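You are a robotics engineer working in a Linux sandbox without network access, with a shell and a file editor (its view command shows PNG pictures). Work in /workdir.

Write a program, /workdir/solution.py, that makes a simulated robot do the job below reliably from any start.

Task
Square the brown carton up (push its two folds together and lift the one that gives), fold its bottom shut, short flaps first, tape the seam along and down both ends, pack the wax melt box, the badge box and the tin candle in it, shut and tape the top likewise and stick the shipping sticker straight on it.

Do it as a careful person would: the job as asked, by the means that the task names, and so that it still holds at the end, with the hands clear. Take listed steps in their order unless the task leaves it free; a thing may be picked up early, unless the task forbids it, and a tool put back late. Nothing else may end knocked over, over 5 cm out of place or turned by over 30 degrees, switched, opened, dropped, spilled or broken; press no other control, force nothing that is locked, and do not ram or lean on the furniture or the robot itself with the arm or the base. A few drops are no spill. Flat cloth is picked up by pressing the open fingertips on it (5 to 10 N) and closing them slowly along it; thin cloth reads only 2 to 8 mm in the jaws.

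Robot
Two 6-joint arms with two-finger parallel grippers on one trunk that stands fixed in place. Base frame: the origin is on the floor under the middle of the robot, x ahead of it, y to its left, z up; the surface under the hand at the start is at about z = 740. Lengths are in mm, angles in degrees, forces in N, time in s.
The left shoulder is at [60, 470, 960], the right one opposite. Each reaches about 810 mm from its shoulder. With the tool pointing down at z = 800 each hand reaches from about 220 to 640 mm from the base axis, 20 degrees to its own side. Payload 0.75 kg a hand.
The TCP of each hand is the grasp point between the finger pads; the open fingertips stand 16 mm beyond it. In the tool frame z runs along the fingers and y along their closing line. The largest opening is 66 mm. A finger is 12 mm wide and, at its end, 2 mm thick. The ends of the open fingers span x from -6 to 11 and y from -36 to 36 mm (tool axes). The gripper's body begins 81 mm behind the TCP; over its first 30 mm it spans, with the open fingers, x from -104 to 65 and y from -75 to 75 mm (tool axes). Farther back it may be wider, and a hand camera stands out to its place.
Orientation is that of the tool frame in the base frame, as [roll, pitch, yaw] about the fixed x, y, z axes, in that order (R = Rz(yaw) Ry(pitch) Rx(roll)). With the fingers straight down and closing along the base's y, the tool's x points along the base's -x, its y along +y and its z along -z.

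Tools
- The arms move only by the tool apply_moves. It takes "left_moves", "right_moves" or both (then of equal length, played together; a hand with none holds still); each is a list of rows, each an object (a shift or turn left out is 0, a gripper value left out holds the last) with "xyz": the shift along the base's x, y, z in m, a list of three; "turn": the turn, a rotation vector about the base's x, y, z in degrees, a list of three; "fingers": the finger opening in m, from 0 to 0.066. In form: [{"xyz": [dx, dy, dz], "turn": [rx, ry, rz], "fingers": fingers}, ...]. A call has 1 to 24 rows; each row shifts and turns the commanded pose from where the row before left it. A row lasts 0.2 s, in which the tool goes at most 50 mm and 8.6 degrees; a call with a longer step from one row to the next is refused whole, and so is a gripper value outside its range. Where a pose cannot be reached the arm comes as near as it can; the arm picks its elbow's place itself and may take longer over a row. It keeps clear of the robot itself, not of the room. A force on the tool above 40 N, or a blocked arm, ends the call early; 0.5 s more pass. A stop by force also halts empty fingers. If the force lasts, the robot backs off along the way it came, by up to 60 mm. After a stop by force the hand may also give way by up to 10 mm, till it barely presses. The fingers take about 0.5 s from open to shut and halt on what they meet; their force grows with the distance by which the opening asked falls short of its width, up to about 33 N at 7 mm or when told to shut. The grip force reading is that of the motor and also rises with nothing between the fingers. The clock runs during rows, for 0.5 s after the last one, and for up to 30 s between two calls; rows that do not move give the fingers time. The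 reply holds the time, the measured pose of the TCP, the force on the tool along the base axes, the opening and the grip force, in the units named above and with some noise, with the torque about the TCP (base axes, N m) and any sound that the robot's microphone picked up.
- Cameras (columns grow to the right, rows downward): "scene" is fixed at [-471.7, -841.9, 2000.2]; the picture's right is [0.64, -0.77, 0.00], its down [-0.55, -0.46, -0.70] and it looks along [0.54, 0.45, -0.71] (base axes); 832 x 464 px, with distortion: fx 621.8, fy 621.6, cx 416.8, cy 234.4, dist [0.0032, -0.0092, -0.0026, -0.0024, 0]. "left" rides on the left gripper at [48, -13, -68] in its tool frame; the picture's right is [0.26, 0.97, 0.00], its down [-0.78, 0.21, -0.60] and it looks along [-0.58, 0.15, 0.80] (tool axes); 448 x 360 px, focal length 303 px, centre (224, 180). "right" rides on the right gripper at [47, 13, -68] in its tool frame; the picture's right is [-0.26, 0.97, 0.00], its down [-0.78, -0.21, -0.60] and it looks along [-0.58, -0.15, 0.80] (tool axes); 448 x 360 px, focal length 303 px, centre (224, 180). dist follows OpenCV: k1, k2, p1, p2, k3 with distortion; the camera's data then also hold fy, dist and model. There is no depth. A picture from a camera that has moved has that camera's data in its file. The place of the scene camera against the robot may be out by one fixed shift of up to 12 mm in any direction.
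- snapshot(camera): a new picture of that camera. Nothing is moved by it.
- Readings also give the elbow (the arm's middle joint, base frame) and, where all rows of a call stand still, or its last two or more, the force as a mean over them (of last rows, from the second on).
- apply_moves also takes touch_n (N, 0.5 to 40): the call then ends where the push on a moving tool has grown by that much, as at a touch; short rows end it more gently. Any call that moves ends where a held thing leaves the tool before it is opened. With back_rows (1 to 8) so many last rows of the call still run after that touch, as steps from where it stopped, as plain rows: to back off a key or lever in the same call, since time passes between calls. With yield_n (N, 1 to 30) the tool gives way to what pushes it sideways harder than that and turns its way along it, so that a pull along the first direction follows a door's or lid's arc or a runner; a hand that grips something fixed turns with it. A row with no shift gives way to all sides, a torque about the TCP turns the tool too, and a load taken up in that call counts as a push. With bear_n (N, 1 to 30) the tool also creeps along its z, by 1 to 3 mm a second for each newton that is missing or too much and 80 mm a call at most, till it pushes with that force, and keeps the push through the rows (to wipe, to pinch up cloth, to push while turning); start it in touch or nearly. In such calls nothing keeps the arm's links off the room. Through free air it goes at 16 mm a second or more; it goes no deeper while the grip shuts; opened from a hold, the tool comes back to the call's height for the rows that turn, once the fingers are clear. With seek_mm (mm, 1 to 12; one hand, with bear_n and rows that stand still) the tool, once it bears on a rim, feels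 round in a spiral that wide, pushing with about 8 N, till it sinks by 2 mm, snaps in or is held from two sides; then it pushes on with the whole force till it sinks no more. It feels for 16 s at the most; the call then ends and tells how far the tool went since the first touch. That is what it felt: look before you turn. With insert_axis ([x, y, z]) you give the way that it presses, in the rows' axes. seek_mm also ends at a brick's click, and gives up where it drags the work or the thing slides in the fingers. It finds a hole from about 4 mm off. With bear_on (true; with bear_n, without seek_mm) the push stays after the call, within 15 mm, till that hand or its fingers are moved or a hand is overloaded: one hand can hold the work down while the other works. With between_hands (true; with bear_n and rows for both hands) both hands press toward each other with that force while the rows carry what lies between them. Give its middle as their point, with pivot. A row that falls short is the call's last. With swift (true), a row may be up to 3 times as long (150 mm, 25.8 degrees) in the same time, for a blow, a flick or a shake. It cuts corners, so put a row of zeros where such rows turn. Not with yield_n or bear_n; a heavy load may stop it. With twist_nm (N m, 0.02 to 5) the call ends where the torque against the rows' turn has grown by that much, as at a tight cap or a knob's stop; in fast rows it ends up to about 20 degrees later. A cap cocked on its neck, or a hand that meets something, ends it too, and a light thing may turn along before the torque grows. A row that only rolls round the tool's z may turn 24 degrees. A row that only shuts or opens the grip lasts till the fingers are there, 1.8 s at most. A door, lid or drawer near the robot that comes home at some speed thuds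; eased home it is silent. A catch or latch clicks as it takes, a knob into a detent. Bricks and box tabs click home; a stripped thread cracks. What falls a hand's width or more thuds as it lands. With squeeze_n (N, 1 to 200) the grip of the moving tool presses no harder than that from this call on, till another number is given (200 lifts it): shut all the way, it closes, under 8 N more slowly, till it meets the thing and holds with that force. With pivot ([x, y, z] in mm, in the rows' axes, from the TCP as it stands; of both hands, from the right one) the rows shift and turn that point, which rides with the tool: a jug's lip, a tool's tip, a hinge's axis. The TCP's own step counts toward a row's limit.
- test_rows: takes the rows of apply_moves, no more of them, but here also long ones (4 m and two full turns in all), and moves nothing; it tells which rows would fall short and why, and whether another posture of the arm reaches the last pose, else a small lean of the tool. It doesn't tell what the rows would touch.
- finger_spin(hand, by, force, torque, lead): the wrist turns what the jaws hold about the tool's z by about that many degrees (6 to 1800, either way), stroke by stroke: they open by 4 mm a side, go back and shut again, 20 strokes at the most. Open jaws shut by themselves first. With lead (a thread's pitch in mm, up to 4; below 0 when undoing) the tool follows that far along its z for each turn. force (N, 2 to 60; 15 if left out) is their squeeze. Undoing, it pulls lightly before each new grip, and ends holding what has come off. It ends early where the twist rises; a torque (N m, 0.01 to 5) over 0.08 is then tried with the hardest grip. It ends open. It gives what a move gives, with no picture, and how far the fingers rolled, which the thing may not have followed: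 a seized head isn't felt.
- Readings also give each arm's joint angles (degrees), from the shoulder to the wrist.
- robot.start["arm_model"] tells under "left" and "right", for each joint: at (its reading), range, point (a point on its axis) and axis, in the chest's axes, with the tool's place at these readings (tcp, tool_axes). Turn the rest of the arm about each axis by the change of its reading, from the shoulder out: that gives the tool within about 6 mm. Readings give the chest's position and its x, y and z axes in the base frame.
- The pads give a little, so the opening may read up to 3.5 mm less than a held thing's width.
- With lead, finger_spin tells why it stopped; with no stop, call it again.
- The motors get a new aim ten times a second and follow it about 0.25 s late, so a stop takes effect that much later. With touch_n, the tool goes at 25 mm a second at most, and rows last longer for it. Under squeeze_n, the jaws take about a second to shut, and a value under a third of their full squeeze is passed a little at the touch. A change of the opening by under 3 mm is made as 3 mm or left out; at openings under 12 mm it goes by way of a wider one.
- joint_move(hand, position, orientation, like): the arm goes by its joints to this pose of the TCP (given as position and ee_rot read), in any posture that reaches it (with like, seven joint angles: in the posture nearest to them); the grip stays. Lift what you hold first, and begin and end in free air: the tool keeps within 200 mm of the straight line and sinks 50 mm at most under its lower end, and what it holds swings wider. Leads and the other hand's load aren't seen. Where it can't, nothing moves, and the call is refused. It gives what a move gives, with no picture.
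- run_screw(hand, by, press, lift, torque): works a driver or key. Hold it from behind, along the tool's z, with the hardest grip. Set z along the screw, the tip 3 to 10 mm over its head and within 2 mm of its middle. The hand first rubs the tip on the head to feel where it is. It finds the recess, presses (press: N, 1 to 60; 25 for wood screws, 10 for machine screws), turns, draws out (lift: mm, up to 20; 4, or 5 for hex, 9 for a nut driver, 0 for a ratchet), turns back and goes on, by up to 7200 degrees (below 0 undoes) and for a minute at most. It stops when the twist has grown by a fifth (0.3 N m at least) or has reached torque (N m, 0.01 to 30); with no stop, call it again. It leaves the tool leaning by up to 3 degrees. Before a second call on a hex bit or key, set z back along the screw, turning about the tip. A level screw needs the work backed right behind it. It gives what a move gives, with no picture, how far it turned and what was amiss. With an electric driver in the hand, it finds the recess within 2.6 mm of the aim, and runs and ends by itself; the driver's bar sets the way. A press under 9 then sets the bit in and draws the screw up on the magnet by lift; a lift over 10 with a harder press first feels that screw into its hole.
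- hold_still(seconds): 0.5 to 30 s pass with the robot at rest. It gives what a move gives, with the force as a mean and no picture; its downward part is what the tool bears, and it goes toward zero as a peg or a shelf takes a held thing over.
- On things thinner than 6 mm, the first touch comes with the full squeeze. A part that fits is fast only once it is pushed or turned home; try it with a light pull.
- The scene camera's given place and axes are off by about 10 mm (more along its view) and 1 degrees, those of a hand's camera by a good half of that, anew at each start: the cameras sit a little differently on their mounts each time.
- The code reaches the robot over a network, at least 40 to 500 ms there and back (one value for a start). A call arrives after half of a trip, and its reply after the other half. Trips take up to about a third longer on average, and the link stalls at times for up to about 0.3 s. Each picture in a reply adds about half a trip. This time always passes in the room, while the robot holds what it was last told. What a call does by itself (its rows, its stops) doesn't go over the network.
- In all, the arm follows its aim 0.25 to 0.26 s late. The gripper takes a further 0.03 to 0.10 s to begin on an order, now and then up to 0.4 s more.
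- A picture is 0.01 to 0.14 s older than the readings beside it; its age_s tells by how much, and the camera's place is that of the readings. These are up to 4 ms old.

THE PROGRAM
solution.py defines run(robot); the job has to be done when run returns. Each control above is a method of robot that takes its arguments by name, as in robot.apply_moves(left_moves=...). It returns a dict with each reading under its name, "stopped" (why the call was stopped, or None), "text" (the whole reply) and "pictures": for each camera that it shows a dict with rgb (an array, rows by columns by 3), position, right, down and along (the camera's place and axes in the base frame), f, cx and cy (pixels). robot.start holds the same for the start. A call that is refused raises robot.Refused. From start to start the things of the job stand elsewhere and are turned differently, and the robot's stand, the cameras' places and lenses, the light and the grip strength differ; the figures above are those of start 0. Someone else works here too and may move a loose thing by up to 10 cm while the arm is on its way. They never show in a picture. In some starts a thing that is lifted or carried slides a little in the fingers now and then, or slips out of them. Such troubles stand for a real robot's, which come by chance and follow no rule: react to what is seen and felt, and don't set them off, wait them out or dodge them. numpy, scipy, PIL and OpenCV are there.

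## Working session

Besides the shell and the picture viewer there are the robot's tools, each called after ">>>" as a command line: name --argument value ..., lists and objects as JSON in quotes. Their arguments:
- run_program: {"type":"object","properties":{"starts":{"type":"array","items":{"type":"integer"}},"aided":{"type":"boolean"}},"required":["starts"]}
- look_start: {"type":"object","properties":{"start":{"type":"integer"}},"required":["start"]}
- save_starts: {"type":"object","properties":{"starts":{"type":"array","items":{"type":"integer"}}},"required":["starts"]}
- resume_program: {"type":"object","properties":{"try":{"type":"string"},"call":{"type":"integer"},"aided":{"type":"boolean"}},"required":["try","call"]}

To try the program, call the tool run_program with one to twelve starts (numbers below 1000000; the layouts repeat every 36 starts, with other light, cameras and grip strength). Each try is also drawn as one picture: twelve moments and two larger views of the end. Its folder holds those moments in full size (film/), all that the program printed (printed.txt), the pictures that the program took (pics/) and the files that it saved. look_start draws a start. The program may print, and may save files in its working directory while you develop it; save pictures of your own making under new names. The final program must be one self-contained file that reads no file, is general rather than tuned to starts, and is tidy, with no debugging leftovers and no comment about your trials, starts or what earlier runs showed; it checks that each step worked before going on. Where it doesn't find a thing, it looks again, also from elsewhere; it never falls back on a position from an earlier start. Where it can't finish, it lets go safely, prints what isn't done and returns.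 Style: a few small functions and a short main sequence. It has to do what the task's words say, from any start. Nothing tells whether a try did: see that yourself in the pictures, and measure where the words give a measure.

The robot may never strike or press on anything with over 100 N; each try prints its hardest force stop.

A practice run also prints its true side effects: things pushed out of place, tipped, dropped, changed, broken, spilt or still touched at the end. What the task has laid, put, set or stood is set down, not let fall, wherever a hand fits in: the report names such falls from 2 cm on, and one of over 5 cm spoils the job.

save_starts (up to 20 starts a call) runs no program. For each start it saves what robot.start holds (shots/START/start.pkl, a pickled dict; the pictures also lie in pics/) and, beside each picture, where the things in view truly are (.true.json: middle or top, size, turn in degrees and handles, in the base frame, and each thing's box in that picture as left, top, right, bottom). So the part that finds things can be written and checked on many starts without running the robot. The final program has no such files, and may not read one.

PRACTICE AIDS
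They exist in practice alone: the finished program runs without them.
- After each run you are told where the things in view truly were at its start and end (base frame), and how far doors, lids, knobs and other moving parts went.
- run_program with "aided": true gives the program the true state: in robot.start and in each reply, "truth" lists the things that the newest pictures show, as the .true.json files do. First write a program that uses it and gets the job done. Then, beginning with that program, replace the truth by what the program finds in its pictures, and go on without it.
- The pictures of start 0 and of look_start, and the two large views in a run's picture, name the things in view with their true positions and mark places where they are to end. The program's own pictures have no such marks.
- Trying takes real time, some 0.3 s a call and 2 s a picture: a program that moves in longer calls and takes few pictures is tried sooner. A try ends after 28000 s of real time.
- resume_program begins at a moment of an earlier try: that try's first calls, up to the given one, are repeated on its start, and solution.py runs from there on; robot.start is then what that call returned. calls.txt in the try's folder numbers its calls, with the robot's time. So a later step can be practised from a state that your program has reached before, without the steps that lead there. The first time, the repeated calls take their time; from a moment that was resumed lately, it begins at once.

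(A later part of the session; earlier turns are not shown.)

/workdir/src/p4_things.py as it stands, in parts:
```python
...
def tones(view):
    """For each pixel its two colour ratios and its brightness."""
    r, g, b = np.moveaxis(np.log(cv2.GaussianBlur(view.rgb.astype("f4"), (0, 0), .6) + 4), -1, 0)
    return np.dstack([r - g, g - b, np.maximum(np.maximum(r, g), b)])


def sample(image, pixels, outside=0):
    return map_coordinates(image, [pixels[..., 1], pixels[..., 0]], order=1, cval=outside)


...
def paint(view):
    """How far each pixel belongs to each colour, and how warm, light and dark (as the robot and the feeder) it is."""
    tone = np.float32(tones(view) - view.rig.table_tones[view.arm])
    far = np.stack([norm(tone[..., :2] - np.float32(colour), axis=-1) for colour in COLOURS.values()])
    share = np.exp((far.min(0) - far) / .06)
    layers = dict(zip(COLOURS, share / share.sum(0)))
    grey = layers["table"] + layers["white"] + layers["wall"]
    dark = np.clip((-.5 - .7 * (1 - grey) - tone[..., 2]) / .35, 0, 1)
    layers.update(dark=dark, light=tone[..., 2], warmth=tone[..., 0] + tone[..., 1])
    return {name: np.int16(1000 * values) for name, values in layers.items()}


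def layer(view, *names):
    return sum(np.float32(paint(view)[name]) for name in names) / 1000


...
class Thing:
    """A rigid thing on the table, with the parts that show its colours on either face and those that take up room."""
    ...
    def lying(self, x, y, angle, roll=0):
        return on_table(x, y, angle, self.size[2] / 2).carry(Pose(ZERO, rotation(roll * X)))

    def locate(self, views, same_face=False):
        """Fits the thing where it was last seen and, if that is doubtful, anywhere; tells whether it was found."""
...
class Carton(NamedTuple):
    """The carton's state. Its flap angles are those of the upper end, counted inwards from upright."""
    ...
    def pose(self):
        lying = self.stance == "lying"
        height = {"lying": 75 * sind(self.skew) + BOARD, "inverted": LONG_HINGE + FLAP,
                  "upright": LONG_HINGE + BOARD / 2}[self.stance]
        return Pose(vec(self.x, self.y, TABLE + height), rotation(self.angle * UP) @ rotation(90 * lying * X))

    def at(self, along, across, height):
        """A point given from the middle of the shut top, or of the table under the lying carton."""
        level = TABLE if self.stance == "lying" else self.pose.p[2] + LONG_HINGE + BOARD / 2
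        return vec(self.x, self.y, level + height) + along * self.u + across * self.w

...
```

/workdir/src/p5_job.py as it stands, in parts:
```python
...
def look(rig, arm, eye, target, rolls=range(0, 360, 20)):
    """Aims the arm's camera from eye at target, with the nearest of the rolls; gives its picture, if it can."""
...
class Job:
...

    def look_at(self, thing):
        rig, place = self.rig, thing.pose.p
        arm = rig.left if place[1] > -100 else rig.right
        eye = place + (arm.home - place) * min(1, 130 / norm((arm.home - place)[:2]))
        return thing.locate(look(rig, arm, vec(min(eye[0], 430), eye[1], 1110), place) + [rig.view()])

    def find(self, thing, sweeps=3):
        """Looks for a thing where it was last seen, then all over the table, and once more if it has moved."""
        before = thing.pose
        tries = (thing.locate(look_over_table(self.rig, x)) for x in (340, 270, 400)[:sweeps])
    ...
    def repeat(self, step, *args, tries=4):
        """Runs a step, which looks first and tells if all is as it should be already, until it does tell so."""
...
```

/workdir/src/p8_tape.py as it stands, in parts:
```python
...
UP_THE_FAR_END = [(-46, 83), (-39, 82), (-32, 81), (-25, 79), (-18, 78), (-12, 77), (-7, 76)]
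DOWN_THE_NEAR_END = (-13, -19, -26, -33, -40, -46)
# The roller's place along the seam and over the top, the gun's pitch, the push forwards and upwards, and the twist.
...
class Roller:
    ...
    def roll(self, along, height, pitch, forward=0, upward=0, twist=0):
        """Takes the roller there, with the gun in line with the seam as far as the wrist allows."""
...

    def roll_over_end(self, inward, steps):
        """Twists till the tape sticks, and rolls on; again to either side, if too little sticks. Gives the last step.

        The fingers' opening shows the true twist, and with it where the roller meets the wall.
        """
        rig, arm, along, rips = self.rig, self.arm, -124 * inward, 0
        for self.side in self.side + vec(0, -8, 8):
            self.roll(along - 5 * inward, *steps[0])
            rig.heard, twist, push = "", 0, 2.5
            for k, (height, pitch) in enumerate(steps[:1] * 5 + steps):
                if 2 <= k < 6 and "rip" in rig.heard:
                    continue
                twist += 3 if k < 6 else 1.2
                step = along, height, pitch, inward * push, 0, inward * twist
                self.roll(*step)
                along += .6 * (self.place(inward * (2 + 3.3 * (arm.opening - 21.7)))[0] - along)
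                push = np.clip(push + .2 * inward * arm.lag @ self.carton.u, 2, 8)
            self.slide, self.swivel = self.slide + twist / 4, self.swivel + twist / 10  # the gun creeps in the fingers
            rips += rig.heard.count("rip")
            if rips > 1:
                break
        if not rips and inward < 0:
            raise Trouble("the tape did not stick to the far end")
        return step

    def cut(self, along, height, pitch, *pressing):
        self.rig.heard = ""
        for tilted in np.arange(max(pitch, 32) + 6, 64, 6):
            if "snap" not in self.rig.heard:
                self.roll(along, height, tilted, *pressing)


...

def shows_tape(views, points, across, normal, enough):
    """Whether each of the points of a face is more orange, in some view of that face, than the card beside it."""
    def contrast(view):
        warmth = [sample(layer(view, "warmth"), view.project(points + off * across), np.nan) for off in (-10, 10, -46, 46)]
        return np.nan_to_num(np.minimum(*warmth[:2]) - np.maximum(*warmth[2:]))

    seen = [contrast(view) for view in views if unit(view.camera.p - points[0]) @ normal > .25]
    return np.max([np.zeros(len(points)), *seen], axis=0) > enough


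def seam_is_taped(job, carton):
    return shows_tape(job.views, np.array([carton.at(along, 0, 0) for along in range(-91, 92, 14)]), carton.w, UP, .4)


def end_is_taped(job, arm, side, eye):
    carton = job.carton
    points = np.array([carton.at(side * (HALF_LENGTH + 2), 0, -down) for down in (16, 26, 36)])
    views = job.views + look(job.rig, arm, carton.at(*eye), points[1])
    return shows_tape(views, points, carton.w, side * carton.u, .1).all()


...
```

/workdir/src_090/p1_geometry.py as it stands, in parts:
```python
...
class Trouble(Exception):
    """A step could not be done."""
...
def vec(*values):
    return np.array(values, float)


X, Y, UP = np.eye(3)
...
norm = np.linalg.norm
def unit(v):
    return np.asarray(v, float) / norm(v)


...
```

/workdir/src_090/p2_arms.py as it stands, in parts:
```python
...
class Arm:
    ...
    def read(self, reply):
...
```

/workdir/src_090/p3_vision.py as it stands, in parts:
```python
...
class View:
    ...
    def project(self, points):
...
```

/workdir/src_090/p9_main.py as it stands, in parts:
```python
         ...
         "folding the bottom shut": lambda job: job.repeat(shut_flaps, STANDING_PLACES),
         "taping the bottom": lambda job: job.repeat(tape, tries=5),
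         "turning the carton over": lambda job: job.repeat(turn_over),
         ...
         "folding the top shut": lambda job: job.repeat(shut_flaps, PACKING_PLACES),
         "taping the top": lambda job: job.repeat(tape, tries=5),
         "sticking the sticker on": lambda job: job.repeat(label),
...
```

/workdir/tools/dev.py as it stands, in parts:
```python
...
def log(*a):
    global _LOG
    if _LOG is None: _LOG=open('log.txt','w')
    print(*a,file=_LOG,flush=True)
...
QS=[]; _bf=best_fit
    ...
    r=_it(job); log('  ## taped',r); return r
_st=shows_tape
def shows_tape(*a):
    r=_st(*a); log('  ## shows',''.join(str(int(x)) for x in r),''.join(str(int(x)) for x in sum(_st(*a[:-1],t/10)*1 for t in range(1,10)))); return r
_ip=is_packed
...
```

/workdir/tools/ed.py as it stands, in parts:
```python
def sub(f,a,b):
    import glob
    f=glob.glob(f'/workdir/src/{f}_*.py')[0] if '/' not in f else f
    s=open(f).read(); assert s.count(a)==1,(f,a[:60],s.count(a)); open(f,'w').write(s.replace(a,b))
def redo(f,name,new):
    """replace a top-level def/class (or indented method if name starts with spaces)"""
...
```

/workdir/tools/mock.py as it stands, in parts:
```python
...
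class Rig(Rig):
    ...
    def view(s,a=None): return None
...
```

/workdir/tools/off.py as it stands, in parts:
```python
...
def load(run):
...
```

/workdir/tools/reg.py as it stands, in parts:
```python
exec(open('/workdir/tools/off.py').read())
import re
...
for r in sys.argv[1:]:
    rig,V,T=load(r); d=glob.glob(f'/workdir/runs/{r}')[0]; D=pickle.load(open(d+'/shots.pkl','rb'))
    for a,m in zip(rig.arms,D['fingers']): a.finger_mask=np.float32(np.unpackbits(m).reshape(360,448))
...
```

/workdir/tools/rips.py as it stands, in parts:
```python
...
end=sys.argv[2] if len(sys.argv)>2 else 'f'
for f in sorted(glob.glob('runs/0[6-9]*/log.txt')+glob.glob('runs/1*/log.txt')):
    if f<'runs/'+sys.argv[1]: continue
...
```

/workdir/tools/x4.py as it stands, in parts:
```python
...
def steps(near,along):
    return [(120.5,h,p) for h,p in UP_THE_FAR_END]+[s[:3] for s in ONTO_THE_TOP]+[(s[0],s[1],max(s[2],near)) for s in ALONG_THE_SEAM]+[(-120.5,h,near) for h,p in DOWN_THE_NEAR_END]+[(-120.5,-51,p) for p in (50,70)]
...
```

```bash
cd /workdir; cp -r src src_092; cat tools/ed.py; sort -k2 -n /tmp/mem.txt | tail -1 | cut -c1-100; W=170 tools/st 092_start23 gun_back '##|!' | cut -c1-140; cat src/p8b_label.py | sed -n 1,160p
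```

```text
def sub(f,a,b):
    import glob
    f=glob.glob(f'/workdir/src/{f}_*.py')[0] if '/' not in f else f
    s=open(f).read(); assert s.count(a)==1,(f,a[:60],s.count(a)); open(f,'w').write(s.replace(a,b))
def redo(f,name,new):
    """replace a top-level def/class (or indented method if name starts with spaces)"""
    import glob,re
    f=glob.glob(f'/workdir/src/{f}_*.py')[0] if '/' not in f else f
    L=open(f).read().split('\n'); ind=len(name)-len(name.lstrip()); pre=' '*ind
    i=[k for k,l in enumerate(L) if l.startswith((pre+'def '+name.strip()+'(',pre+'class '+name.strip()))]; assert len(i)==1,(f,name,i); i=i[0]; j=i+1
    while j<len(L) and (not L[j].strip() or len(L[j])-len(L[j].lstrip())>ind): j+=1
    while not L[j-1].strip(): j-=1
    open(f,'w').write('\n'.join(L[:i]+(new.strip('\n').split('\n') if new else [])+L[j+(0 if new else 2-ind//4):]))
04:24 2412 1572 0.20 308 294 289 274 272 272 271 269 245 23 16 16 16 16 15 15 15 15 15 
## [1452] look_at tape gun NOT FOUND 0.9 3.2 | true ([466.0, -599.0, 789.0], 128.0, 90)
## [1461] find tape gun NOT FOUND 0.5 3.6 | true ([466.0, -599.0, 789.0], 128.0, 90)
## TROUBLE the tape gun is nowhere to be seen
## [1470] find tape gun 441.2 -550.4 124.3 4.6 | true ([466.0, -599.0, 789.0], 128.0, 90)
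## [1473] look_at tape gun 432.4 -557.6 128.9 4.4 4.4 | true ([466.0, -599.0, 789.0], 128.0, 90)
## [1480] look_at tape gun 375.8 -693.7 160.6 1.2 6.1 | true ([380.0, -694.0, 767.0], 159.0, 176)
## [1483] look_at tape gun 376.9 -697.5 159.4 1.1 6.0 | true ([380.0, -696.0, 767.0], 159.0, 176)
## [1487] grasp_gun tape gun 376.2 -695.1 158.6 8.7 | true ([378.0, -700.0, 767.0], 159.0, 175)
## [1497] look_at tape gun 384.4 -657.4 -174.0 6.8 | true ([385.0, -663.0, 767.0], -174.0, 174)
## [1501] grasp_gun tape gun 382.8 -659.7 -174.6 8.5 | true ([386.0, -665.0, 767.0], -174.0, 174)
## [1512] look_at tape gun 415.2 -651.9 4.7 8.1 | true ([416.0, -655.0, 769.0], 6.0, 0)
## [1516] grasp_gun tape gun 414.3 -653.0 4.9 8.9 | true ([416.0, -655.0, 769.0], 6.0, 0)
## [1526] look_at tape gun 513.2 -555.7 2.7 8.4 | true ([516.0, -559.0, 769.0], 3.0, 0)


# ---------------------------------------------------------------- the shut carton

TURNING_PLACES = [(x, -110 - 20 * k, angle) for x, angle in ((330, 2), (315, 8)) for k in range(5)]


def clasping_paths(job, carton, place, turning):
    """Both hands' paths to hold the carton by its long sides and take it to the place, turned over or not.

    One hand is open and the other nearly shut, so that three points are sure to bear.
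    """
    def tips(arm, part, lift, off=0, push=10):
        x, y, angle = carton[:3] + part * (vec(*place) - carton[:3])
        turn, inward = 180 * part * turning, -arm.side * Y
        lean = 12 - turn / 7.5
        height = 108 * sind(turn) + max(126 * cosd(turn), -54 * cosd(turn)) if turning else carton.pose.p[2] - TABLE
        body = on_table(x + 15 * sind(turn), y, angle, height + lift + 55 * sind(turn) ** 2)
        body = body.carry(Pose(ZERO, rotation(turn * Y)))
        hand = Pose(-(79 + off) * inward + (0 if turning else 32) * UP, frame(slope(inward, -lean), UP if turning else -UP))
        return body.carry(hand).opened(OPEN if arm.side > 0 or off > 30 else 15).pushing(push * body.R @ inward)

    lift = 20 if turning else 5
    return {arm: [tips(arm, 0, 150, 50, 0), tips(arm, 0, 0, 20, 0), tips(arm, 0, 0, 0, 0), tips(arm, 0, 0),
                  *[tips(arm, part, lift) for part in np.linspace(0, 1, 13)],
                  tips(arm, 1, -3), tips(arm, 1, 0, 0, 0), tips(arm, 1, 0, 20, 0), tips(arm, 1, 170, 40, 0)]
            for arm in job.rig.arms}


def clasp(job, place, turning=False):
    rig, carton = job.rig, job.carton
    paths = clasping_paths(job, carton, place, turning)
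    job.approach(paths, Carton(*place, stance="upright") if turning else carton.put(place))
    for first, last, step in ((1, 2, 30), (2, 4, 8), (4, -4, 20), (-4, -2, 8), (-2, None, 25)):
        rig.move({arm: path[first:last] for arm, path in paths.items()}, step=step, turn=6, free=first == 1)
    rig.leave(*rig.arms)


def turn_over(job):
    """Turns the carton end over end onto its taped bottom; first it is moved, if there is no room for that."""
    carton = Carton(*job.see_carton()[:4], 90, 90, 90, 90, "inverted")
    if seam_is_taped(job, carton).mean() < .5:
        job.carton = job.carton if job.carton.stance == "upright" else Carton(*carton[:4], stance="upright")
        return True
    job.carton = carton

    def sweep(start, place):
        path = clasping_paths(job, start, place, True)[job.rig.left]
        flared = Carton(*place, left=-70, right=-70, stance="upright")
        return [part for pose in path[1:-1] for part in placed(pose, HAND_PARTS)] + flared.parts()

    place = job.clear_place(TURNING_PLACES, lambda place: sweep(carton.put(place), place))
    clasp(job, place, turning=carton.is_at(place) or job.room(sweep(carton, place)) > 12)


def open_out(job):
    """Bends the long top flaps outwards, to make room for the hand."""
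    carton = job.see_carton()
    if max(carton.left, carton.right) < -19:
        return True
    bend(job, {arm: arm.side * carton.w for arm in job.rig.arms}, max(carton.left, carton.right), -70,
         lambda angle: (58, 20), (0, 25, -25), carton._replace(left=-42, right=-42))


# ---------------------------------------------------------------- the sticker

STICKER_PLACE = vec(14, 30, 0)  # along and across the carton's top
PEELING = [(0, 0), (-10, 3), (-30, 10), (-55, 30), (-80, 70), (-90, 130)]  # along the sticker, and up
LAYING = [(-25, 130), (-25, 85), (-25, 55), (-28, 45), (-34, 35), (-39, 25), (-42, 16), (-44, 9), (-45, 4)]
LETTING_GO = [(-49, 4), (-54, 5), (-60, 8), (-75, 16), (-100, 40), (-110, 120)]


def peeling_path(feeder, grasp, twist):
    peel = [feeder.carry(Pose(vec(along * cosd(twist) ** 1.5 - 71, 0, 37.5 + up), np.eye(3))).carry(grasp)
            for along, up in PEELING]
    before = peel[0].moved(-45 * peel[0].R[:, 2])
    return [before.moved(110 * UP).opened(OPEN), before.opened(30), *peel]


def laying_path(carton, grasp):
    return [Pose(carton.at(*STICKER_PLACE + (along, 0, up)), carton.pose.R @ rotation(7 * Y)).carry(grasp)
            for along, up in LAYING + LETTING_GO]


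def pressing_path(carton):
    presses = [Pose(carton.at(*STICKER_PLACE + (along, 0, 1)), frame(leaning(-carton.w, 25), carton.w))
               for along in (26, 0, -22, -42, 40)]
    return [presses[0].moved(100 * UP - 110 * carton.w).opened(OPEN), *presses]


def peel_sticker(job):
    """The left fingers take the sticker's free end, straight on or over a corner; gives their grasp on it."""
    rig, arm, obstacles = job.rig, job.rig.left, cKDTree(cloud(job.carton.parts()))
    job.find(job.feeder)

    def way_with(twist, side):
        grasp = Pose(-np.clip(twist, -26, 26) * Y, rotation(twist * slope(X, 65)) @ frame(slope(X, -25), side * Y))
        return grasp, peeling_path(job.feeder.pose, grasp, twist) + laying_path(job.carton, grasp)

    grasp, path = choose((way_with(twist, side) for twist in sorted(range(-72, 73, 12), key=abs) for side in (1, -1)),
                         lambda way: leeway(arm, way[1], obstacles, way[1][1:7]), 12)
    rig.enter({arm: path})
    rig.go(arm, path[1], free=True)
    rig.go(arm, path[2], step=10, free=True)
    rig.grip(arm, 0, squeeze_n=12)
    rig.go(arm, *path[3:3 + len(PEELING)], step=12, free=True)
    return grasp


def lay_sticker(job, grasp):
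    """The left hand lays it down, and draws back from under its end while the right fingertips press it on."""
    rig, (left, right) = job.rig, job.rig.arms
    rig.enter({right: pressing_path(job.carton)})
    carton, quality = place_carton([rig.view(), rig.view(right)], job.carton)
    if quality > .5 and not carton.is_at(job.carton[:3], 8, 4):
        job.carton = carton
    job.expect()
    path, (_, *presses) = laying_path(job.carton, grasp), pressing_path(job.carton)
    rig.go(left, path[0], free=True)
    rig.go(left, *path[1:len(LAYING)], step=6)
    rig.go(right, presses[0].moved(40 * UP).opened(20), free=True)
    for k, press in enumerate(presses):
        rig.go(right, press.moved(12 * UP), press.pushing(-10 * UP), step=6)
        if k == 1:
            rig.grip(left, 10)
            rig.go(left, *path[len(LAYING):-1], step=6)
            rig.go(left, path[-1])
        rig.go(right, press.moved(12 * UP), step=6)
    rig.go(right, presses[-1].moved(100 * UP))
    rig.leave(left, right)


def sticker_on(job):
    """The sticker's place along and across the carton's top and its turn there, if it is seen."""
    carton = job.carton

    def shape(numbers):
        pose = Pose(carton.at(*numbers[:2], .5), rotation((carton.angle + numbers[2]) * UP))
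        return placed(pose, [block(ZERO, (114, 76, .2))])

    numbers, quality = best_fit(shape, [STICKER_PLACE], (20, 20, 15), job.views, WHITE)
    return numbers if quality > .5 else None


def label(job):
    job.see_carton()
    place = sticker_on(job)
    if place is None:
        if is_in_sealing_place(job, 35, 15):
            lay_sticker(job, peel_sticker(job))
        return False
    if abs(wrap(place[2], 90)) > 8:
        raise Trouble("the sticker is on, but askew")
    return True
```

```bash
cd /workdir; grep -n warmth src/*.py | cut -c1-140; cat > /tmp/t4.py <<'E'
exec(open('/workdir/tools/off.py').read())
import re
def contrast(view,points,across):
    red=tones(view)[...,0]
    def band(a,b): return np.mean([sample(red,view.project(points+off*across),np.nan) for off in np.linspace(a,b,9)],axis=0)
    return np.nan_to_num(np.minimum(band(-15,-5),band(5,15))-np.maximum(band(-54,-38),band(38,54)))
for r in sys.argv[1:]:
    rig,V,T=load(r); L=open(glob.glob(f'/workdir/runs/{r}')[0]+'/log.txt').read()
    cs=[(int(m[1]),Carton(*map(float,m[3].split()),*map(float,m[4].split()),m[2])) for m in re.finditer(r'## \[(\d+)\] see_carton (inverted|upright) ([-\d. ]+) flaps ([-\d ]+) q',L)]
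    last=None
    for n,c in cs:
        vs=[v for v in V if n-5<v.n<=n][-3:]
        if c.stance=='upright' and c.left<44: c=Carton(*c[:4],90,90,90,90,'inverted')
        P=np.array([c.at(a,0,0) for a in range(-91,92,14)])
        k=np.max([contrast(v,P,c.w) for v in vs if unit(v.camera.p-P[0])@UP>.25],axis=0); old=seam_is_taped(type('J',(),dict(views=vs)),c)
        s=f'{c.stance[0]} {c.left:.0f} old {old.sum()} min {100*k.min():.0f} med {100*np.median(k):.0f} max {100*k.max():.0f}'
        if c.left>44: print(r[1:].replace('_start',':'),n,s)
E
python3 /tmp/t4.py 092_start5 092_start24 092_start20 090_start3 090_start34 092_start12 | pr -3 -t -w 150
```

```text
src/p4_things.py:37:    layers.update(dark=dark, light=tone[..., 2], warmth=tone[..., 0] + tone[..., 1])
src/p8_tape.py:259:        warmth = [sample(layer(view, "warmth"), view.project(points + off * across), np.nan) for off in (-10, 10, -46, 46
src/p8_tape.py:260:        return np.nan_to_num(np.minimum(*warmth[:2]) - np.maximum(*warmth[2:]))
92:5 277 i 51 old 0 min -1 med 0 max 2		  92:24 890 u 90 old 6 min -11 med -1 max 21	    90:3 710 u 90 old 6 min -18 med -16 max 23
92:5 371 i 90 old 14 min 19 med 20 max 28	  92:20 331 i 55 old 0 min -0 med 0 max 1	    90:34 315 i 51 old 0 min -0 med -0 max 0
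92:5 393 i 90 old 1 min -9 med -0 max 14	  92:20 432 i 90 old 14 min 19 med 20 max 21	    90:34 412 i 90 old 14 min 19 med 20 max 20
92:5 417 i 90 old 0 min -4 med -1 max 10	  92:20 454 i 90 old 0 min -2 med -0 max 3	    90:34 431 i 90 old 14 min 19 med 20 max 21
92:5 434 i 90 old 0 min -7 med -4 max -2	  92:20 478 i 90 old 0 min -12 med -3 max 1	    90:34 507 i 90 old 14 min 19 med 20 max 21
92:5 449 i 90 old 0 min -2 med 1 max 7		  92:20 493 i 90 old 0 min -4 med 0 max 6	    90:34 612 i 90 old 14 min 19 med 20 max 21
92:5 491 i 90 old 0 min -2 med -0 max 4		  92:20 517 i 90 old 0 min -4 med 0 max 4	    90:34 702 i 90 old 14 min 19 med 20 max 21
92:5 515 i 90 old 0 min -2 med -1 max 3		  92:20 541 i 90 old 0 min -4 med -0 max 4	    92:12 243 i 52 old 0 min -1 med -0 max 1
92:5 539 i 90 old 0 min -4 med 1 max 4		  92:20 568 i 90 old 0 min -4 med 0 max 5	    92:12 362 i 81 old 14 min 19 med 20 max 21
92:5 570 i 90 old 0 min -2 med -0 max 13	  92:20 595 i 90 old 0 min -5 med 0 max 3	    92:12 379 i 81 old 14 min 20 med 21 max 22
92:5 585 i 90 old 0 min -5 med -2 max 1		  92:20 626 i 90 old 0 min -3 med 1 max 13	    92:12 398 i 81 old 14 min 19 med 20 max 21
92:5 614 u 51 old 0 min -2 med -1 max 9		  92:20 641 i 90 old 0 min -6 med -1 max 1	    92:12 516 i 81 old 14 min 20 med 20 max 22
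92:5 710 u 90 old 14 min 20 med 21 max 22	  92:20 656 i 90 old 0 min -4 med -1 max 2	    92:12 535 i 81 old 14 min 19 med 20 max 21
92:5 758 u 90 old 14 min 20 med 21 max 22	  92:20 685 u 54 old 0 min -2 med -1 max 0	    92:12 590 i 90 old 0 min -1 med 2 max 4
92:5 855 u 90 old 14 min 20 med 21 max 22	  92:20 781 u 90 old 14 min 19 med 20 max 22	    92:12 614 i 90 old 0 min -1 med 10 max 11
92:5 896 u 90 old 6 min -19 med -1 max 21	  92:20 822 u 90 old 6 min -19 med -18 max 22	    92:12 629 i 90 old 0 min -1 med 1 max 5
92:24 309 i 53 old 0 min -0 med 0 max 1		  90:3 275 i 53 old 0 min -1 med -0 max 0	    92:12 653 i 90 old 0 min -1 med 1 max 3
92:24 403 i 90 old 14 min 18 med 20 max 20	  90:3 364 i 90 old 14 min 21 med 21 max 22	    92:12 677 i 90 old 0 min -1 med 1 max 3
92:24 529 i 90 old 14 min 19 med 20 max 21	  90:3 383 i 90 old 14 min 21 med 22 max 22	    92:12 701 i 90 old 0 min -1 med 1 max 3
92:24 550 i 90 old 14 min 17 med 18 max 21	  90:3 401 i 90 old 0 min -2 med -1 max 1	    92:12 732 i 90 old 1 min -1 med 1 max 20
92:24 568 i 90 old 1 min -2 med -0 max 17	  90:3 425 i 90 old 0 min -2 med -1 max 1	    92:12 747 i 90 old 1 min -0 med 0 max 13
92:24 592 i 90 old 0 min -8 med -1 max 0	  90:3 440 i 90 old 0 min -3 med 1 max 6	    92:12 776 u 50 old 0 min -2 med -1 max 0
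92:24 607 i 90 old 0 min -1 med 0 max 3		  90:3 464 i 90 old 0 min -4 med 0 max 3	    92:12 888 u 90 old 14 min 20 med 21 max 22
92:24 631 i 90 old 0 min -1 med 2 max 5		  90:3 488 i 90 old 0 min -5 med 1 max 3	    92:12 985 u 90 old 14 min 20 med 21 max 21
92:24 655 i 90 old 0 min -1 med 2 max 11	  90:3 512 i 90 old 0 min -4 med -0 max 3	    92:12 1084 u 90 old 14 min 19 med 21 max 22
92:24 679 i 90 old 0 min -2 med 2 max 10	  90:3 543 i 90 old 0 min -5 med 0 max 3	    92:12 1208 u 90 old 14 min 20 med 21 max 21
92:24 710 i 90 old 0 min -7 med -0 max 1	  90:3 558 i 90 old 0 min -2 med -1 max 0	    92:12 1333 u 90 old 14 min 19 med 21 max 22
92:24 725 i 90 old 0 min -2 med -1 max 4	  90:3 588 u 52 old 0 min -2 med -1 max -0	    92:12 1432 u 90 old 14 min 20 med 21 max 22
92:24 754 u 52 old 0 min -4 med -2 max 4	  90:3 671 u 90 old 14 min 21 med 22 max 22	    92:12 1469 u 90 old 6 min -21 med -19 max 22
92:24 849 u 90 old 14 min 20 med 20 max 21
```

```bash
cd /workdir; cat > /tmp/e1.py <<'E'
exec(open('/workdir/tools/ed.py').read())
sub('p4','light=tone[..., 2], warmth=tone[..., 0] + tone[..., 1])','light=tone[..., 2], redness=tone[..., 0])')
sub('p4','and how warm, light and dark','and how reddish, light and dark')
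redo('p8','shows_tape','''
def shows_tape(views, points, across, normal, enough):
    """Whether each of the points of a face is redder, in some view of that face, than the card beside it."""
    def contrast(view):
        redness = layer(view, "redness")
        bands = [np.mean([sample(redness, view.project(points + (middle + off) * across), np.nan) for off in range(-5, 6)], axis=0)
                 for middle in (-10, 10, -46, 46)]
        return np.nan_to_num(np.minimum(*bands[:2]) - np.maximum(*bands[2:]))

    seen = [contrast(view) for view in views if unit(view.camera.p - points[0]) @ normal > .25]
    return np.max([np.zeros(len(points)), *seen], axis=0) > enough
''')
sub('p8','carton.w, UP, .4)','carton.w, UP, .12)')
sub('p8','side * carton.u, .1).all()','side * carton.u, .04).all()')
sub('p8','DOWN_THE_NEAR_END = (-13, -19, -26, -33, -40, -46)','DOWN_THE_NEAR_END = (-17, -22, -27, -33, -38, -43)')
redo('p8','    roll_over_end','''
    def roll_over_end(self, inward, steps):
        """Twists till the tape sticks, and rolls on; again to either side, if too little sticks. Gives the last step.

        The fingers' opening shows the true twist, and with it where the roller meets the wall and how it has climbed.
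        """
        rig, arm, wall, rips = self.rig, self.arm, 124, 0
        for self.side in self.side + vec(0, -8, 8):
            self.roll(-inward * (max(wall, 124) + 5), *steps[0])
            rig.heard, twist, push, climb = "", 0, 2.5, 0
            for k, (height, pitch) in enumerate(steps[:1] * 5 + steps):
                if 2 <= k < 6 and "rip" in rig.heard:
                    continue
                twist += 3 if k < 6 else 1.2
                step = -inward * wall, height - climb, pitch + climb / 3, inward * push, 0, inward * twist
                self.roll(*step)
                along, _, up = self.place(inward * (2 + 3.3 * (arm.opening - 21.7)))
                wall = np.clip(.4 * wall - .6 * inward * along, 112, 138)
                climb = np.clip(climb + .8 * (up - height), 0, 21)
                push = np.clip(push + .2 * inward * arm.lag @ self.carton.u, 2, 8)
            self.slide, self.swivel = self.slide + twist / 4, self.swivel + twist / 10  # the gun creeps in the fingers
            rips += rig.heard.count("rip")
            if rips > 1:
                break
        if not rips and inward < 0:
            raise Trouble("the tape did not stick to the far end")
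        return step
''')
sub('p8','np.arange(max(pitch, 32) + 6, 64, 6)','np.arange(max(pitch, 32) + 6, 70, 6)')
sub('p9','''"taping the bottom": lambda job: job.repeat(tape, tries=5)''','''"taping the bottom": lambda job: job.repeat(tape, tries=9)''')
sub('p9','''"taping the top": lambda job: job.repeat(tape, tries=5)''','''"taping the top": lambda job: job.repeat(tape, tries=9)''')
redo('p5','    look_at','''
    def look_at(self, thing):
        """Looks from above and, since glare may hide its colour there, from aside."""
        rig, place = self.rig, thing.pose.p
        arm = rig.left if place[1] > -100 else rig.right
        x, y, _ = place + (arm.home - place) * min(1, 130 / norm((arm.home - place)[:2]))
        eyes = vec(min(x, 430), y, 1110), vec(370, place[1] + np.copysign(250, y - place[1]), 1110)
        return any(thing.locate(look(rig, arm, eye, place) + [rig.view()]) for eye in eyes)
''')
E
python3 /tmp/e1.py; sed -i 's/_st(\*a\[:-1\],t\/10)/_st(*a[:-1],t*.03)/' tools/dev.py; grep -n '"light"' src/*.py | cut -c1-120
cat > /tmp/t5.py <<'E'
exec(open('/workdir/tools/off.py').read())
rig,V,T=load('092_start1')
for n in (98,103):
    v=[v for v in V if v.n==n][0]; t=tones(v)-rig.table_tones[v.arm]
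    for y in (330-22,330+22):
        px=v.project(np.array([vec(269+a,y,772) for a in range(-44,45,11)])); print(n,' '.join('(%d %d %d)'%tuple(100*sample(t[...,k],p[None])[0] for k in range(3)) for p in px))
v=[v for v in V if v.n==105][0]; t=tones(v)-rig.table_tones[v.arm]; m=layer(v,'card')>.8; print(np.percentile(100*t[m],[1,10,50,90,99],axis=0).T)
E
python3 /tmp/t5.py
```

```text
src/p4_things.py:286:        lights = np.array([sample(layer(view, "light"), view.project(lines)).mean(1) for view in vi
98 (16 64 11) (15 57 13) (13 50 18) (11 41 19) (12 41 19) (13 50 18) (14 61 17) (15 65 17) (15 71 17)
98 (13 42 14) (11 33 18) (0 17 21) (-3 9 21) (-3 9 21) (1 19 21) (8 32 21) (11 42 19) (13 53 17)
103 (12 41 21) (5 28 21) (-4 9 21) (-4 -3 21) (-4 -3 21) (-4 13 21) (0 31 21) (5 45 20) (8 58 21)
103 (15 58 18) (13 49 20) (2 32 21) (-2 23 21) (-4 19 21) (0 27 21) (4 42 21) (7 53 21) (9 63 20)
[[  13.2   16.    17.6   20.    24.8]
 [  15.5   20.5   23.1   24.9   28. ]
 [-110.6  -64.8  -33.7  -28.7  -24.1]]
```

```bash
cd /workdir; cat > /tmp/e2.py <<'E'
exec(open('/workdir/tools/ed.py').read())
sub('p4','''    layers.update(dark=dark,''','''    glaring = (tone[..., 2] > 0) & (tone[..., 0] < .2)
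    layers["yellow"] = np.maximum(layers["yellow"], glaring * np.clip((tone[..., 1] - tone[..., 0] - .08) / .1, 0, 1))
    layers.update(dark=dark,''')
E
python3 /tmp/e2.py; cat > /tmp/t6.py <<'E'
exec(open('/workdir/tools/off.py').read())
import re
_bf=best_fit; QS=[]
def best_fit(*a,**k):
    r=_bf(*a,**k); QS.append(r[1]); return r
for r in sys.argv[1:]:
    rig,V,T=load(r); L=open(glob.glob(f'/workdir/runs/{r}')[0]+'/log.txt').read(); out=[]
    for m in list(re.finditer(r'## \[(\d+)\] (\w+) wax melt box (NOT FOUND|\S+ \S+ \S+) ([\d. ]+) \| true \(\[(\S+), (\S+), \S+ (\S+),',L))[:5]:
        n=int(m[1]); t=Thing("wax melt box", ("yellow",), (100, 52, 32)); k=2 if m[2] in('look_at','carry') else 5
        if k==2: t.pose=t.lying(float(m[5])+3,float(m[6])-3,float(m[7])+2)
        vs=[v for v in V if v.n<=n][-k:]; QS.clear(); ok=t.locate(vs)
        out.append(f"{m[4].split()[-1]}->{10*max(QS):.1f} "+(f"d{t.pose.p[0]-float(m[5]):.0f},{t.pose.p[1]-float(m[6]):.0f}" if ok else 'NO'))
    print(r,' | '.join(out))
E
python3 /tmp/t6.py 092_start{1,0,5,12,15,20,23,24,34}
```

```text
092_start1 4.1->7.5 d2,-3 | 6.7->8.7 d1,-2 | 6.1->6.1 d1,1 | 2.0->6.1 d1,2 | 0.7->5.5 d2,-0
092_start0 3.2->9.3 d-1,6 | 8.4->9.3 d-1,6 | 7.2->8.5 d-0,6 | 6.8->8.6 d-1,6
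092_start5 7.1->6.1 d3,-6 | 7.2->8.5 d2,-3 | 6.1->6.5 d-6,-3 | 2.1->5.1 d1,-4 | 1.2->5.4 d-1,-5
092_start12 7.1->8.1 d1,-1 | 7.9->8.6 d-1,-1 | 5.4->7.4 d1,-1 | 7.0->8.5 d2,-1 | 7.1->8.4 d1,0
092_start15 6.9->7.9 d6,1 | 7.1->8.0 d5,2 | 6.2->6.8 d0,5 | 7.2->8.4 d4,4
092_start20 8.0->8.7 d-2,6 | 6.7->7.6 d0,5 | 6.5->6.5 d-4,8 | 6.9->8.5 d-0,8 | 5.7->7.1 d-0,5
092_start23 6.7->7.6 d1,-0 | 7.3->7.9 d1,3 | 3.3->5.5 d-5,-3 | 6.9->6.9 d3,0 | 5.8->6.2 d-3,3
092_start24 6.6->7.9 d0,0 | 7.2->8.7 d0,1 | 5.9->6.5 d-0,4 | 7.3->8.2 d1,2 | 6.0->7.2 d0,2
092_start34 5.4->8.6 d-0,-2 | 3.9->8.0 d0,-2
```

```bash
cd /workdir; W=125 tools/st 092_start34 erect '^\[(29[3-9]|30[0-2])\] (sq|seat)' | sed 's/ op [0-9.]* / /'; W=125 tools/st 092_start20 erect '^\[(14[0-7])\]' | sed 's/ op [0-9.]* / /' | tail -12; W=125 tools/st 092_start20 erect '^\[(2[0-9][0-9])\] seat' | sed 's/ op [0-9.]* / /'
```

```text
[294] seat_on_folds l 371.0 -98.6 741.0 e -2.3 -0.6 0.7 F -4 10 2 P 0 -3 0  q 57 59 58 -158 -44 40
[294] seat_on_folds r 380.0 -459.1 748.4 e 1.6 0.8 0.5 F 2 -4 -1 P 0 3 0  q -15 27 124 40 46 -46
[295] seat_on_folds l 372.9 -99.2 741.2 e 1.8 -0.6 0.2 F 3 17 -1 P 0 -19 0  q 57 58 58 -158 -43 40
[295] seat_on_folds r 386.2 -458.7 752.4 e 6.3 0.4 4.0 F -2 -22 2 P 0 19 0  q -15 27 123 41 47 -45
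[296] square_up r 387.3 -457.2 763.7 e 7.4 1.2 4.8 F 2 -21 2 P 0 20 -2  q -15 25 123 41 48 -45
[296] square_up l 372.8 -99.3 741.5 e 1.7 -0.7 0.5 F 2 20 -2 P 0 -20 0  q 57 58 58 -157 -43 40
[297] square_up r 387.4 -455.3 773.9 e 7.5 1.3 4.7 F 3 -20 2 P 0 19 -3  q -15 23 123 41 49 -43
[297] square_up l 372.6 -99.3 741.8 e 1.5 -0.7 0.8 F 4 15 -1 P 0 -19 0  q 57 58 58 -157 -43 40
[298] square_up r 386.4 -450.6 790.6 e 6.5 2.3 6.3 F 4 -17 5 P 0 17 -4  q -14 20 124 39 51 -40
[298] square_up l 372.5 -99.5 742.3 e 1.4 -0.9 1.3 F 3 14 -1 P 0 -17 0  q 57 58 58 -157 -43 39
[299] square_up r 384.1 -442.0 808.8 e 4.4 3.6 4.9 F 2 -14 5 P 0 15 -5  q -13 17 124 38 53 -37
[299] square_up l 373.2 -100.1 742.9 e 2.2 -1.5 1.8 F 4 10 -2 P 0 -15 0  q 57 58 58 -157 -43 40
[300] square_up r 383.3 -431.0 826.8 e 3.7 4.1 5.0 F 3 -12 6 P 0 12 -5  q -11 14 124 37 55 -33
[300] square_up l 372.8 -100.0 740.9 e 1.7 -1.3 -0.1 F 5 4 -3 P 0 -12 0  q 57 58 59 -156 -42 39
[301] square_up r 379.1 -410.3 842.1 e -0.3 12.3 3.9 F 2 -1 0 P 0 11 -6  q -7 11 124 36 57 -29
[301] square_up l 365.4 -105.3 743.7 e -5.6 -6.6 2.7 F 4 -3 -4 P 0 -11 0  q 57 57 62 -152 -38 34
[302] square_up r 374.8 -391.1 849.5 e -4.4 14.3 -0.5 F 2 -2 -1 P 0 9 -7  q -4 10 124 36 57 -26
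[302] square_up l 355.1 -112.2 744.8 e -16.0 -13.6 3.8 F 3 -3 -3 P 0 -9 0  q 58 56 64 -147 -36 30
[142] seat_on_folds l 350.8 -140.4 748.2 e -3.2 -3.4 5.9 F -4 6 1 P 0 -3 0  q 60 63 48 22 42 -134
[142] seat_on_folds r 385.9 -492.4 756.2 e 1.2 5.2 -0.1 F 3 -2 -2 P 0 3 0  q -21 27 120 33 50 -51
[143] seat_on_folds l 352.7 -140.3 743.4 e -1.3 -3.3 5.2 F -2 6 2 P 0 -3 0  q 60 64 48 22 42 -134
[143] seat_on_folds r 386.1 -491.7 756.7 e 1.5 6.0 0.4 F 3 -1 -2 P 0 3 0  q -21 27 120 33 50 -52
[144] seat_on_folds l 351.6 -141.4 742.5 e -2.3 -4.4 5.0 F 0 1 1 P 0 -3 0  q 60 64 48 22 41 -134
[144] seat_on_folds r 385.6 -493.3 757.4 e 0.9 4.4 1.4 F 2 -2 -2 P 0 3 0  q -21 27 120 33 50 -52
[145] seat_on_folds l 349.9 -140.3 742.8 e -4.0 -3.4 5.4 F -2 6 2 P 0 -3 0  q 60 64 49 22 41 -134
[145] seat_on_folds r 386.4 -492.5 755.5 e 1.7 5.2 0.3 F 2 0 -2 P 0 3 0  q -21 27 120 33 50 -52
[146] seat_on_folds l 314.8 -169.1 761.4 e -35.1 -28.8 18.6 F 1 -2 -3 P 2 -19 0  q 63 64 47 24 41 -133
[146] seat_on_folds r 388.2 -455.8 759.0 e 1.8 36.7 3.5 F 1 -1 -1 P -2 19 0  q -16 27 121 36 50 -51
[147] square_up r 384.2 -452.5 766.9 e -2.2 39.3 1.0 F 1 -1 -3 P -2 20 -2  q -16 26 121 36 52 -51
[147] square_up l 313.9 -169.9 762.5 e -36.1 -29.5 19.7 F 1 -3 -2 P 2 -20 0  q 63 63 47 24 41 -133
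[212] seat_on_folds l 345.4 -144.3 750.9 e -4.0 -7.7 8.6 F -4 6 1 P 0 -3 0  q 60 63 49 22 41 -134
[212] seat_on_folds r 379.7 -492.2 745.9 e 1.8 5.3 -0.9 F 2 -2 -2 P 0 3 0  q -21 28 122 34 47 -54
[213] seat_on_folds l 354.6 -138.8 746.7 e 5.2 -2.2 10.3 F -5 13 7 P 0 -3 0  q 60 63 49 23 41 -135
[213] seat_on_folds r 381.6 -501.6 747.0 e 3.7 -4.1 -0.3 F 2 -8 0 P 0 3 0  q -23 28 121 34 47 -54
[214] seat_on_folds l 354.0 -138.1 740.4 e 4.6 -1.5 7.1 F -5 14 5 P 0 -3 0  q 60 64 49 23 40 -135
[214] seat_on_folds r 380.7 -502.2 746.1 e 2.8 -4.7 -1.1 F 3 -8 0 P 0 3 0  q -23 28 121 33 47 -54
[215] seat_on_folds l 353.1 -137.8 740.4 e 3.7 -1.2 5.7 F -5 13 3 P 0 -3 0  q 60 64 49 23 40 -135
[215] seat_on_folds r 379.8 -501.7 746.2 e 1.9 -4.2 -1.5 F 2 -8 1 P 0 3 0  q -23 28 121 33 47 -54
[216] seat_on_folds l 353.9 -138.2 741.3 e 0.9 -0.4 0.9 F -5 27 1 P 1 -19 0  q 59 64 48 23 42 -135
[216] seat_on_folds r 384.8 -501.2 745.8 e 4.9 0.6 -0.3 F 0 -22 1 P -1 19 0  q -23 29 120 34 48 -55
```

```bash
cd /workdir; W=135 tools/st 090_start15 erect '##|seat_on_roof|square_up' | sed 's/ op [0-9.]* / /; s/flaps.*|//' | awk '/see_carton/{n++} n>=2' | cut -c1-125 | head -64; grep -n "^def leaning" -A4 src/p1_geometry.py;  sed -n 200,289p src/p4_things.py
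```

```text
## [166] see_carton lying 375.7 -224.1 -87.8 77.7  true 375.0 -222.9 817.5 az -87.8 uz -0.00 vz 0.00 th 80 ft=1 f
## TROUBLE a move was stopped: stopped in row 7 (left hand): the force on the tool passed its limit at 40 N (the readings are
[173] seat_on_roof l 370.6 -82.0 751.8 e -0.0 -0.0 -0.0 F 0 0 3 P 0 0 0  q 54 53 74 -130 -27 16
[173] seat_on_roof r 380.6 -309.3 908.8 e -0.0 -0.0 -0.0 F -2 -1 -1 P 0 0 0  q 27 6 109 0 66 25
## [190] see_carton lying 374.4 -233.0 -87.5 78.5  true 375.1 -229.9 817.5 az -87.9 uz -0.00 vz -0.00 th 80 ft=1 
[197] seat_on_roof l 371.2 -94.6 749.1 e 2.8 -0.3 2.1 F -2 6 6 P 0 0 0  q 55 55 71 -132 -27 20
[197] seat_on_roof r 379.0 -319.2 910.7 e 0.9 -1.3 1.7 F 0 1 1 P 0 0 0  q 26 4 111 0 65 23
[198] seat_on_roof l 368.5 -107.0 742.9 e -0.6 2.2 -4.1 F -4 6 3 P 0 0 0  q 56 57 66 -137 -29 25
[198] seat_on_roof r 377.9 -318.6 893.1 e -0.3 -0.7 -0.9 F -2 -2 10 P 0 0 -5  q 26 6 112 0 63 23
[199] square_up r 377.0 -307.2 895.1 e -0.7 7.6 1.2 F 1 -2 11 P 0 5 -14  q 27 6 112 1 62 24
[199] square_up l 368.2 -108.2 741.3 e -0.3 -1.2 -1.6 F 2 1 1 P 0 -5 0  q 56 58 67 -135 -28 24
[200] square_up r 375.8 -289.4 895.6 e -1.0 4.5 -0.4 F 3 -2 12 P 0 3 -15  q 30 7 110 1 63 27
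[200] square_up l 367.0 -108.3 740.8 e -1.5 -1.3 -2.1 F 0 2 0 P 0 -3 0  q 56 58 67 -134 -28 22
[201] square_up l 366.9 -16.9 923.9 e 2.3 0.2 1.1 F 2 -3 -1 P 0 0 0  q 50 26 87 -143 -39 29
[202] square_up r 374.5 -269.3 893.9 e -1.4 3.8 -1.0 F 0 0 9 P 0 1 -13  q 33 9 107 0 64 30
[203] square_up r 373.9 -250.0 889.3 e -1.1 2.7 -1.6 F 0 0 6 P 0 1 -9  q 35 12 105 0 64 32
[204] square_up r 372.7 -230.6 882.2 e -1.5 2.5 -1.8 F -1 0 4 P 0 1 -7  q 38 14 104 0 63 35
[205] square_up r 369.6 -208.5 868.5 e -3.5 1.8 -3.4 F -2 -2 3 P 0 1 -6  q 40 17 102 0 62 37
[206] square_up r 368.0 -189.1 851.4 e -4.3 1.3 -4.1 F -1 -3 3 P 0 1 -6  q 42 21 100 0 61 40
[208] square_up r 378.5 -323.8 893.0 e 0.4 0.9 2.4 F 3 2 0 P 0 0 0  q 25 5 113 0 62 23
[209] square_up r 378.1 -366.2 928.4 e -1.8 -1.5 -2.2 F 0 1 -3 P 0 0 0  q 19 0 112 0 68 16
## [215] see_carton lying 371.8 -236.2 -87.7 76.6  true 371.4 -235.0 817.5 az -87.9 uz -0.00 vz -0.00 th 79 ft=1 
[222] seat_on_roof l 368.5 -95.8 749.0 e 2.3 -0.8 2.0 F 0 1 2 P 0 0 0  q 55 55 71 -132 -27 19
[222] seat_on_roof r 375.9 -323.5 908.0 e 0.7 -0.1 0.0 F 0 1 0 P 0 0 0  q 25 4 112 0 65 23
[223] seat_on_roof l 366.6 -108.9 745.5 e -0.2 1.0 -1.5 F -2 3 0 P 0 0 0  q 56 57 66 -137 -29 25
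[223] seat_on_roof r 375.3 -323.8 893.1 e 0.1 -0.3 0.2 F -1 -2 9 P 0 0 -5  q 25 5 113 0 63 23
[224] square_up r 373.2 -308.9 895.1 e -1.7 6.2 0.2 F 1 -2 10 P 0 5 -14  q 27 6 112 1 63 24
[224] square_up l 367.0 -111.2 746.1 e 0.4 -2.2 0.6 F 1 4 1 P 0 -5 0  q 57 57 66 -136 -28 25
[225] square_up r 372.4 -292.6 895.5 e -1.7 1.7 -1.0 F -1 -3 12 P 0 3 -15  q 29 7 110 1 64 26
[225] square_up l 367.0 -110.7 745.2 e 0.3 -1.8 -0.4 F 0 3 1 P 0 -3 0  q 56 57 66 -136 -28 24
[226] square_up l 363.3 -19.8 925.7 e 0.2 -0.8 0.1 F 2 -3 0 P 0 0 0  q 51 26 87 -144 -39 30
[227] square_up r 371.7 -273.7 894.1 e -1.6 -0.2 -1.1 F 0 0 6 P 0 1 -13  q 32 9 108 1 64 29
[228] square_up r 370.4 -253.3 889.4 e -2.1 -0.0 -1.6 F 0 -1 2 P 0 1 -9  q 35 11 106 0 64 32
[229] square_up r 369.8 -232.9 881.3 e -2.0 1.0 -2.4 F -3 -1 3 P 0 1 -7  q 38 14 104 0 64 35
[230] square_up r 369.3 -210.7 868.4 e -1.5 1.0 -2.7 F -2 -2 2 P 0 1 -6  q 40 17 102 0 63 37
[231] square_up r 368.8 -191.5 852.2 e -1.3 0.6 -2.9 F -2 -1 2 P 0 1 -6  q 42 20 100 0 61 39
[233] square_up r 376.9 -323.1 895.2 e 1.5 1.6 5.3 F 0 1 6 P 0 0 0  q 25 5 113 0 62 23
[234] square_up r 375.9 -365.4 931.2 e -1.0 -0.8 1.3 F 0 -1 -2 P 0 0 0  q 19 -1 113 0 69 16
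## [240] see_carton lying 369.8 -232.8 -88.7 81.9  true 370.2 -230.6 818.2 az -88.5 uz 0.00 vz 0.00 th 84 ft=1 fb
[247] seat_on_roof l 368.0 -97.4 750.7 e 1.2 0.8 3.7 F -3 5 6 P 0 0 0  q 55 55 70 47 28 -160
[247] seat_on_roof r 373.0 -313.9 914.3 e 1.4 -0.6 3.8 F 1 0 2 P 0 0 0  q 27 3 111 0 66 26
[248] seat_on_roof l 366.9 -112.3 742.3 e -0.2 1.0 -4.7 F -3 4 0 P 0 0 0  q 56 58 64 43 30 -155
[248] seat_on_roof r 371.2 -315.0 894.7 e -0.4 -1.7 -0.8 F -2 -1 12 P 0 0 -5  q 27 5 113 0 63 25
[249] square_up r 370.5 -296.8 895.6 e -0.3 2.4 -0.5 F -1 -3 14 P 0 3 -15  q 29 6 111 0 63 27
[249] square_up l 366.1 -114.4 739.8 e -0.9 -2.1 -2.5 F 1 2 2 P 0 -3 0  q 57 59 64 44 29 -156
[250] square_up l 367.3 -26.7 919.2 e 2.4 -4.4 -3.1 F 4 -3 0 P 0 0 0  q 51 28 85 37 41 -151
[251] square_up r 369.4 -275.0 893.4 e -0.9 3.3 -1.7 F 1 0 12 P 0 1 -13  q 32 8 109 1 63 30
[252] square_up r 369.1 -254.9 889.0 e -0.9 3.1 -1.7 F 0 0 7 P 0 1 -9  q 35 10 107 0 63 33
[253] square_up r 367.7 -234.3 881.0 e -1.8 4.1 -2.8 F -1 -1 5 P 0 1 -7  q 38 13 105 0 62 36
[254] square_up r 366.2 -212.2 867.7 e -2.8 3.5 -3.8 F -2 0 3 P 0 1 -6  q 40 16 103 0 62 38
[255] square_up r 365.4 -195.2 851.3 e -3.1 0.5 -4.0 F -4 -3 4 P 0 1 -6  q 42 20 101 0 60 40
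[257] square_up r 371.4 -329.6 892.4 e -0.1 0.2 2.3 F 2 1 4 P 0 0 0  q 25 4 116 0 61 23
[258] square_up r 369.1 -369.6 928.9 e -3.3 0.2 -1.2 F 1 1 -2 P 0 0 0  q 18 -2 115 0 68 17
## TROUBLE a move was stopped: stopped in row 7 (left hand): the force on the tool passed its limit at 40 N (the readings are
"squaring the carton up": lambda job: job.repeat(square_up),
79:def leaning(towards, angle):
80-    """The direction of downward fingers whose wrist leans towards one side."""
81-    return -towards * sind(angle) - UP * cosd(angle)
82-
83-
    """The carton's state. Its flap angles are those of the upper end, counted inwards from upright."""
    x: float
    y: float
    angle: float
    skew: float = 90
    right: float = 0
    far: float = 0
    left: float = 0
    near: float = 0
    stance: str = "lying"  # then "inverted", then "upright"

    @property
    def u(self):
        """Along the seam, towards the 'far' short flap."""
        return heading(self.angle)

    @property
    def w(self):
        """Across the seam, towards the 'left' long flap."""
        return heading(self.angle + 90)

    @property
    def pose(self):
        lying = self.stance == "lying"
        height = {"lying": 75 * sind(self.skew) + BOARD, "inverted": LONG_HINGE + FLAP,
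                  "upright": LONG_HINGE + BOARD / 2}[self.stance]
        return Pose(vec(self.x, self.y, TABLE + height), rotation(self.angle * UP) @ rotation(90 * lying * X))

    def at(self, along, across, height):
        """A point given from the middle of the shut top, or of the table under the lying carton."""
        level = TABLE if self.stance == "lying" else self.pose.p[2] + LONG_HINGE + BOARD / 2
        return vec(self.x, self.y, level + height) + along * self.u + across * self.w

    def parts(self):
        slant = 75 * heading(self.skew)
        corners = [-105 * X - slant, 105 * X - slant, 105 * X + slant, -105 * X + slant]
        parts = []
        for k, upper in enumerate((self.right, self.far, self.left, self.near)):
            a, side = corners[k], corners[(k + 1) % 4] - corners[k]
            along, hinge = unit(side), (LONG_HINGE, SHORT_HINGE)[k % 2]
            out = np.cross(along, UP)
            parts.append(slab(a - hinge * UP, side, 2 * hinge * UP, BOARD * out))
            for end, fold in ((UP, upper), (-UP, 90 * (self.stance == "upright"))):
                face = out * cosd(fold) + end * sind(fold)
                root = a + 3 * along + hinge * end + BOARD / 2 * (out - face)
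                parts.append(slab(root, side - 6 * along, FLAP * (end * cosd(fold) - out * sind(fold)), BOARD * face))
        return placed(self.pose, parts)

    def put(self, place):
        return self._replace(x=place[0], y=place[1], angle=place[2])

    def squared(self, skew=88):
        """The lying carton with its floor where it is and another skew."""
        x, y, _ = self.at(75 * (cosd(skew) - cosd(self.skew)), 0, 0)
        return self._replace(x=x, y=y, skew=skew)

    def is_at(self, place, distance=10, turn=5):
        return np.hypot(self.x - place[0], self.y - place[1]) < distance and abs(wrap(self.angle - place[2])) < turn


def fit_carton(views, guesses):
    """The state that lies best on the pictures, starting from each guess, and how well it lies."""
    def refine(carton, reaches):
        free = [carton.stance != "lying" and fold < (80, 60)[k % 2] for k, fold in enumerate(carton[4:8])]
        doubt = (25, 25, 15, 2 if carton.skew < 8 else 15, *np.where(free, 20, .01))
        numbers, quality = fit(lambda n: Carton(*n, carton.stance).parts(), carton[:8], doubt, views,
                               CARD, reaches)
        return Carton(*numbers, carton.stance), quality

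    fits = [refine(refine(guess, (30, 20, 12))[0], (7, 4, 2.5)) for guess in guesses]
    return max(fits, key=lambda result: result[1] + .04 * (result is fits[0]))


def place_carton(views, carton):
    """The same for a carton that can only have been shifted, a little or far."""
    place, quality = max((fit(lambda n: carton.put(n).parts(), carton[:3], (25, 25, 15), views, CARD, reaches)
                          for reaches in ((7, 4, 2.5), (30, 20, 12, 7, 4, 2.5))), key=lambda result: result[1])
    return carton.put(place), quality


def find_flat_carton(views):
    """Its outline gives its place; the slots between the upper layer's flaps tell which fold is which."""
    x, y, _ = spot(views, ("card",), 5, 250)
    carton, quality = fit_carton(views, [Carton(x, y, angle, 2) for angle in range(-180, 0, 30)])

    def slot_light(candidate):
        across = np.r_[-115:-55:6, 60:120:6]
        lines = np.array([[candidate.at(along, b, 9) for b in across] for along in range(-36, -23)])
        lights = np.array([sample(layer(view, "light"), view.project(lines)).mean(1) for view in views])
        return (lights.min(1) - np.median(lights, axis=1)).sum()
```

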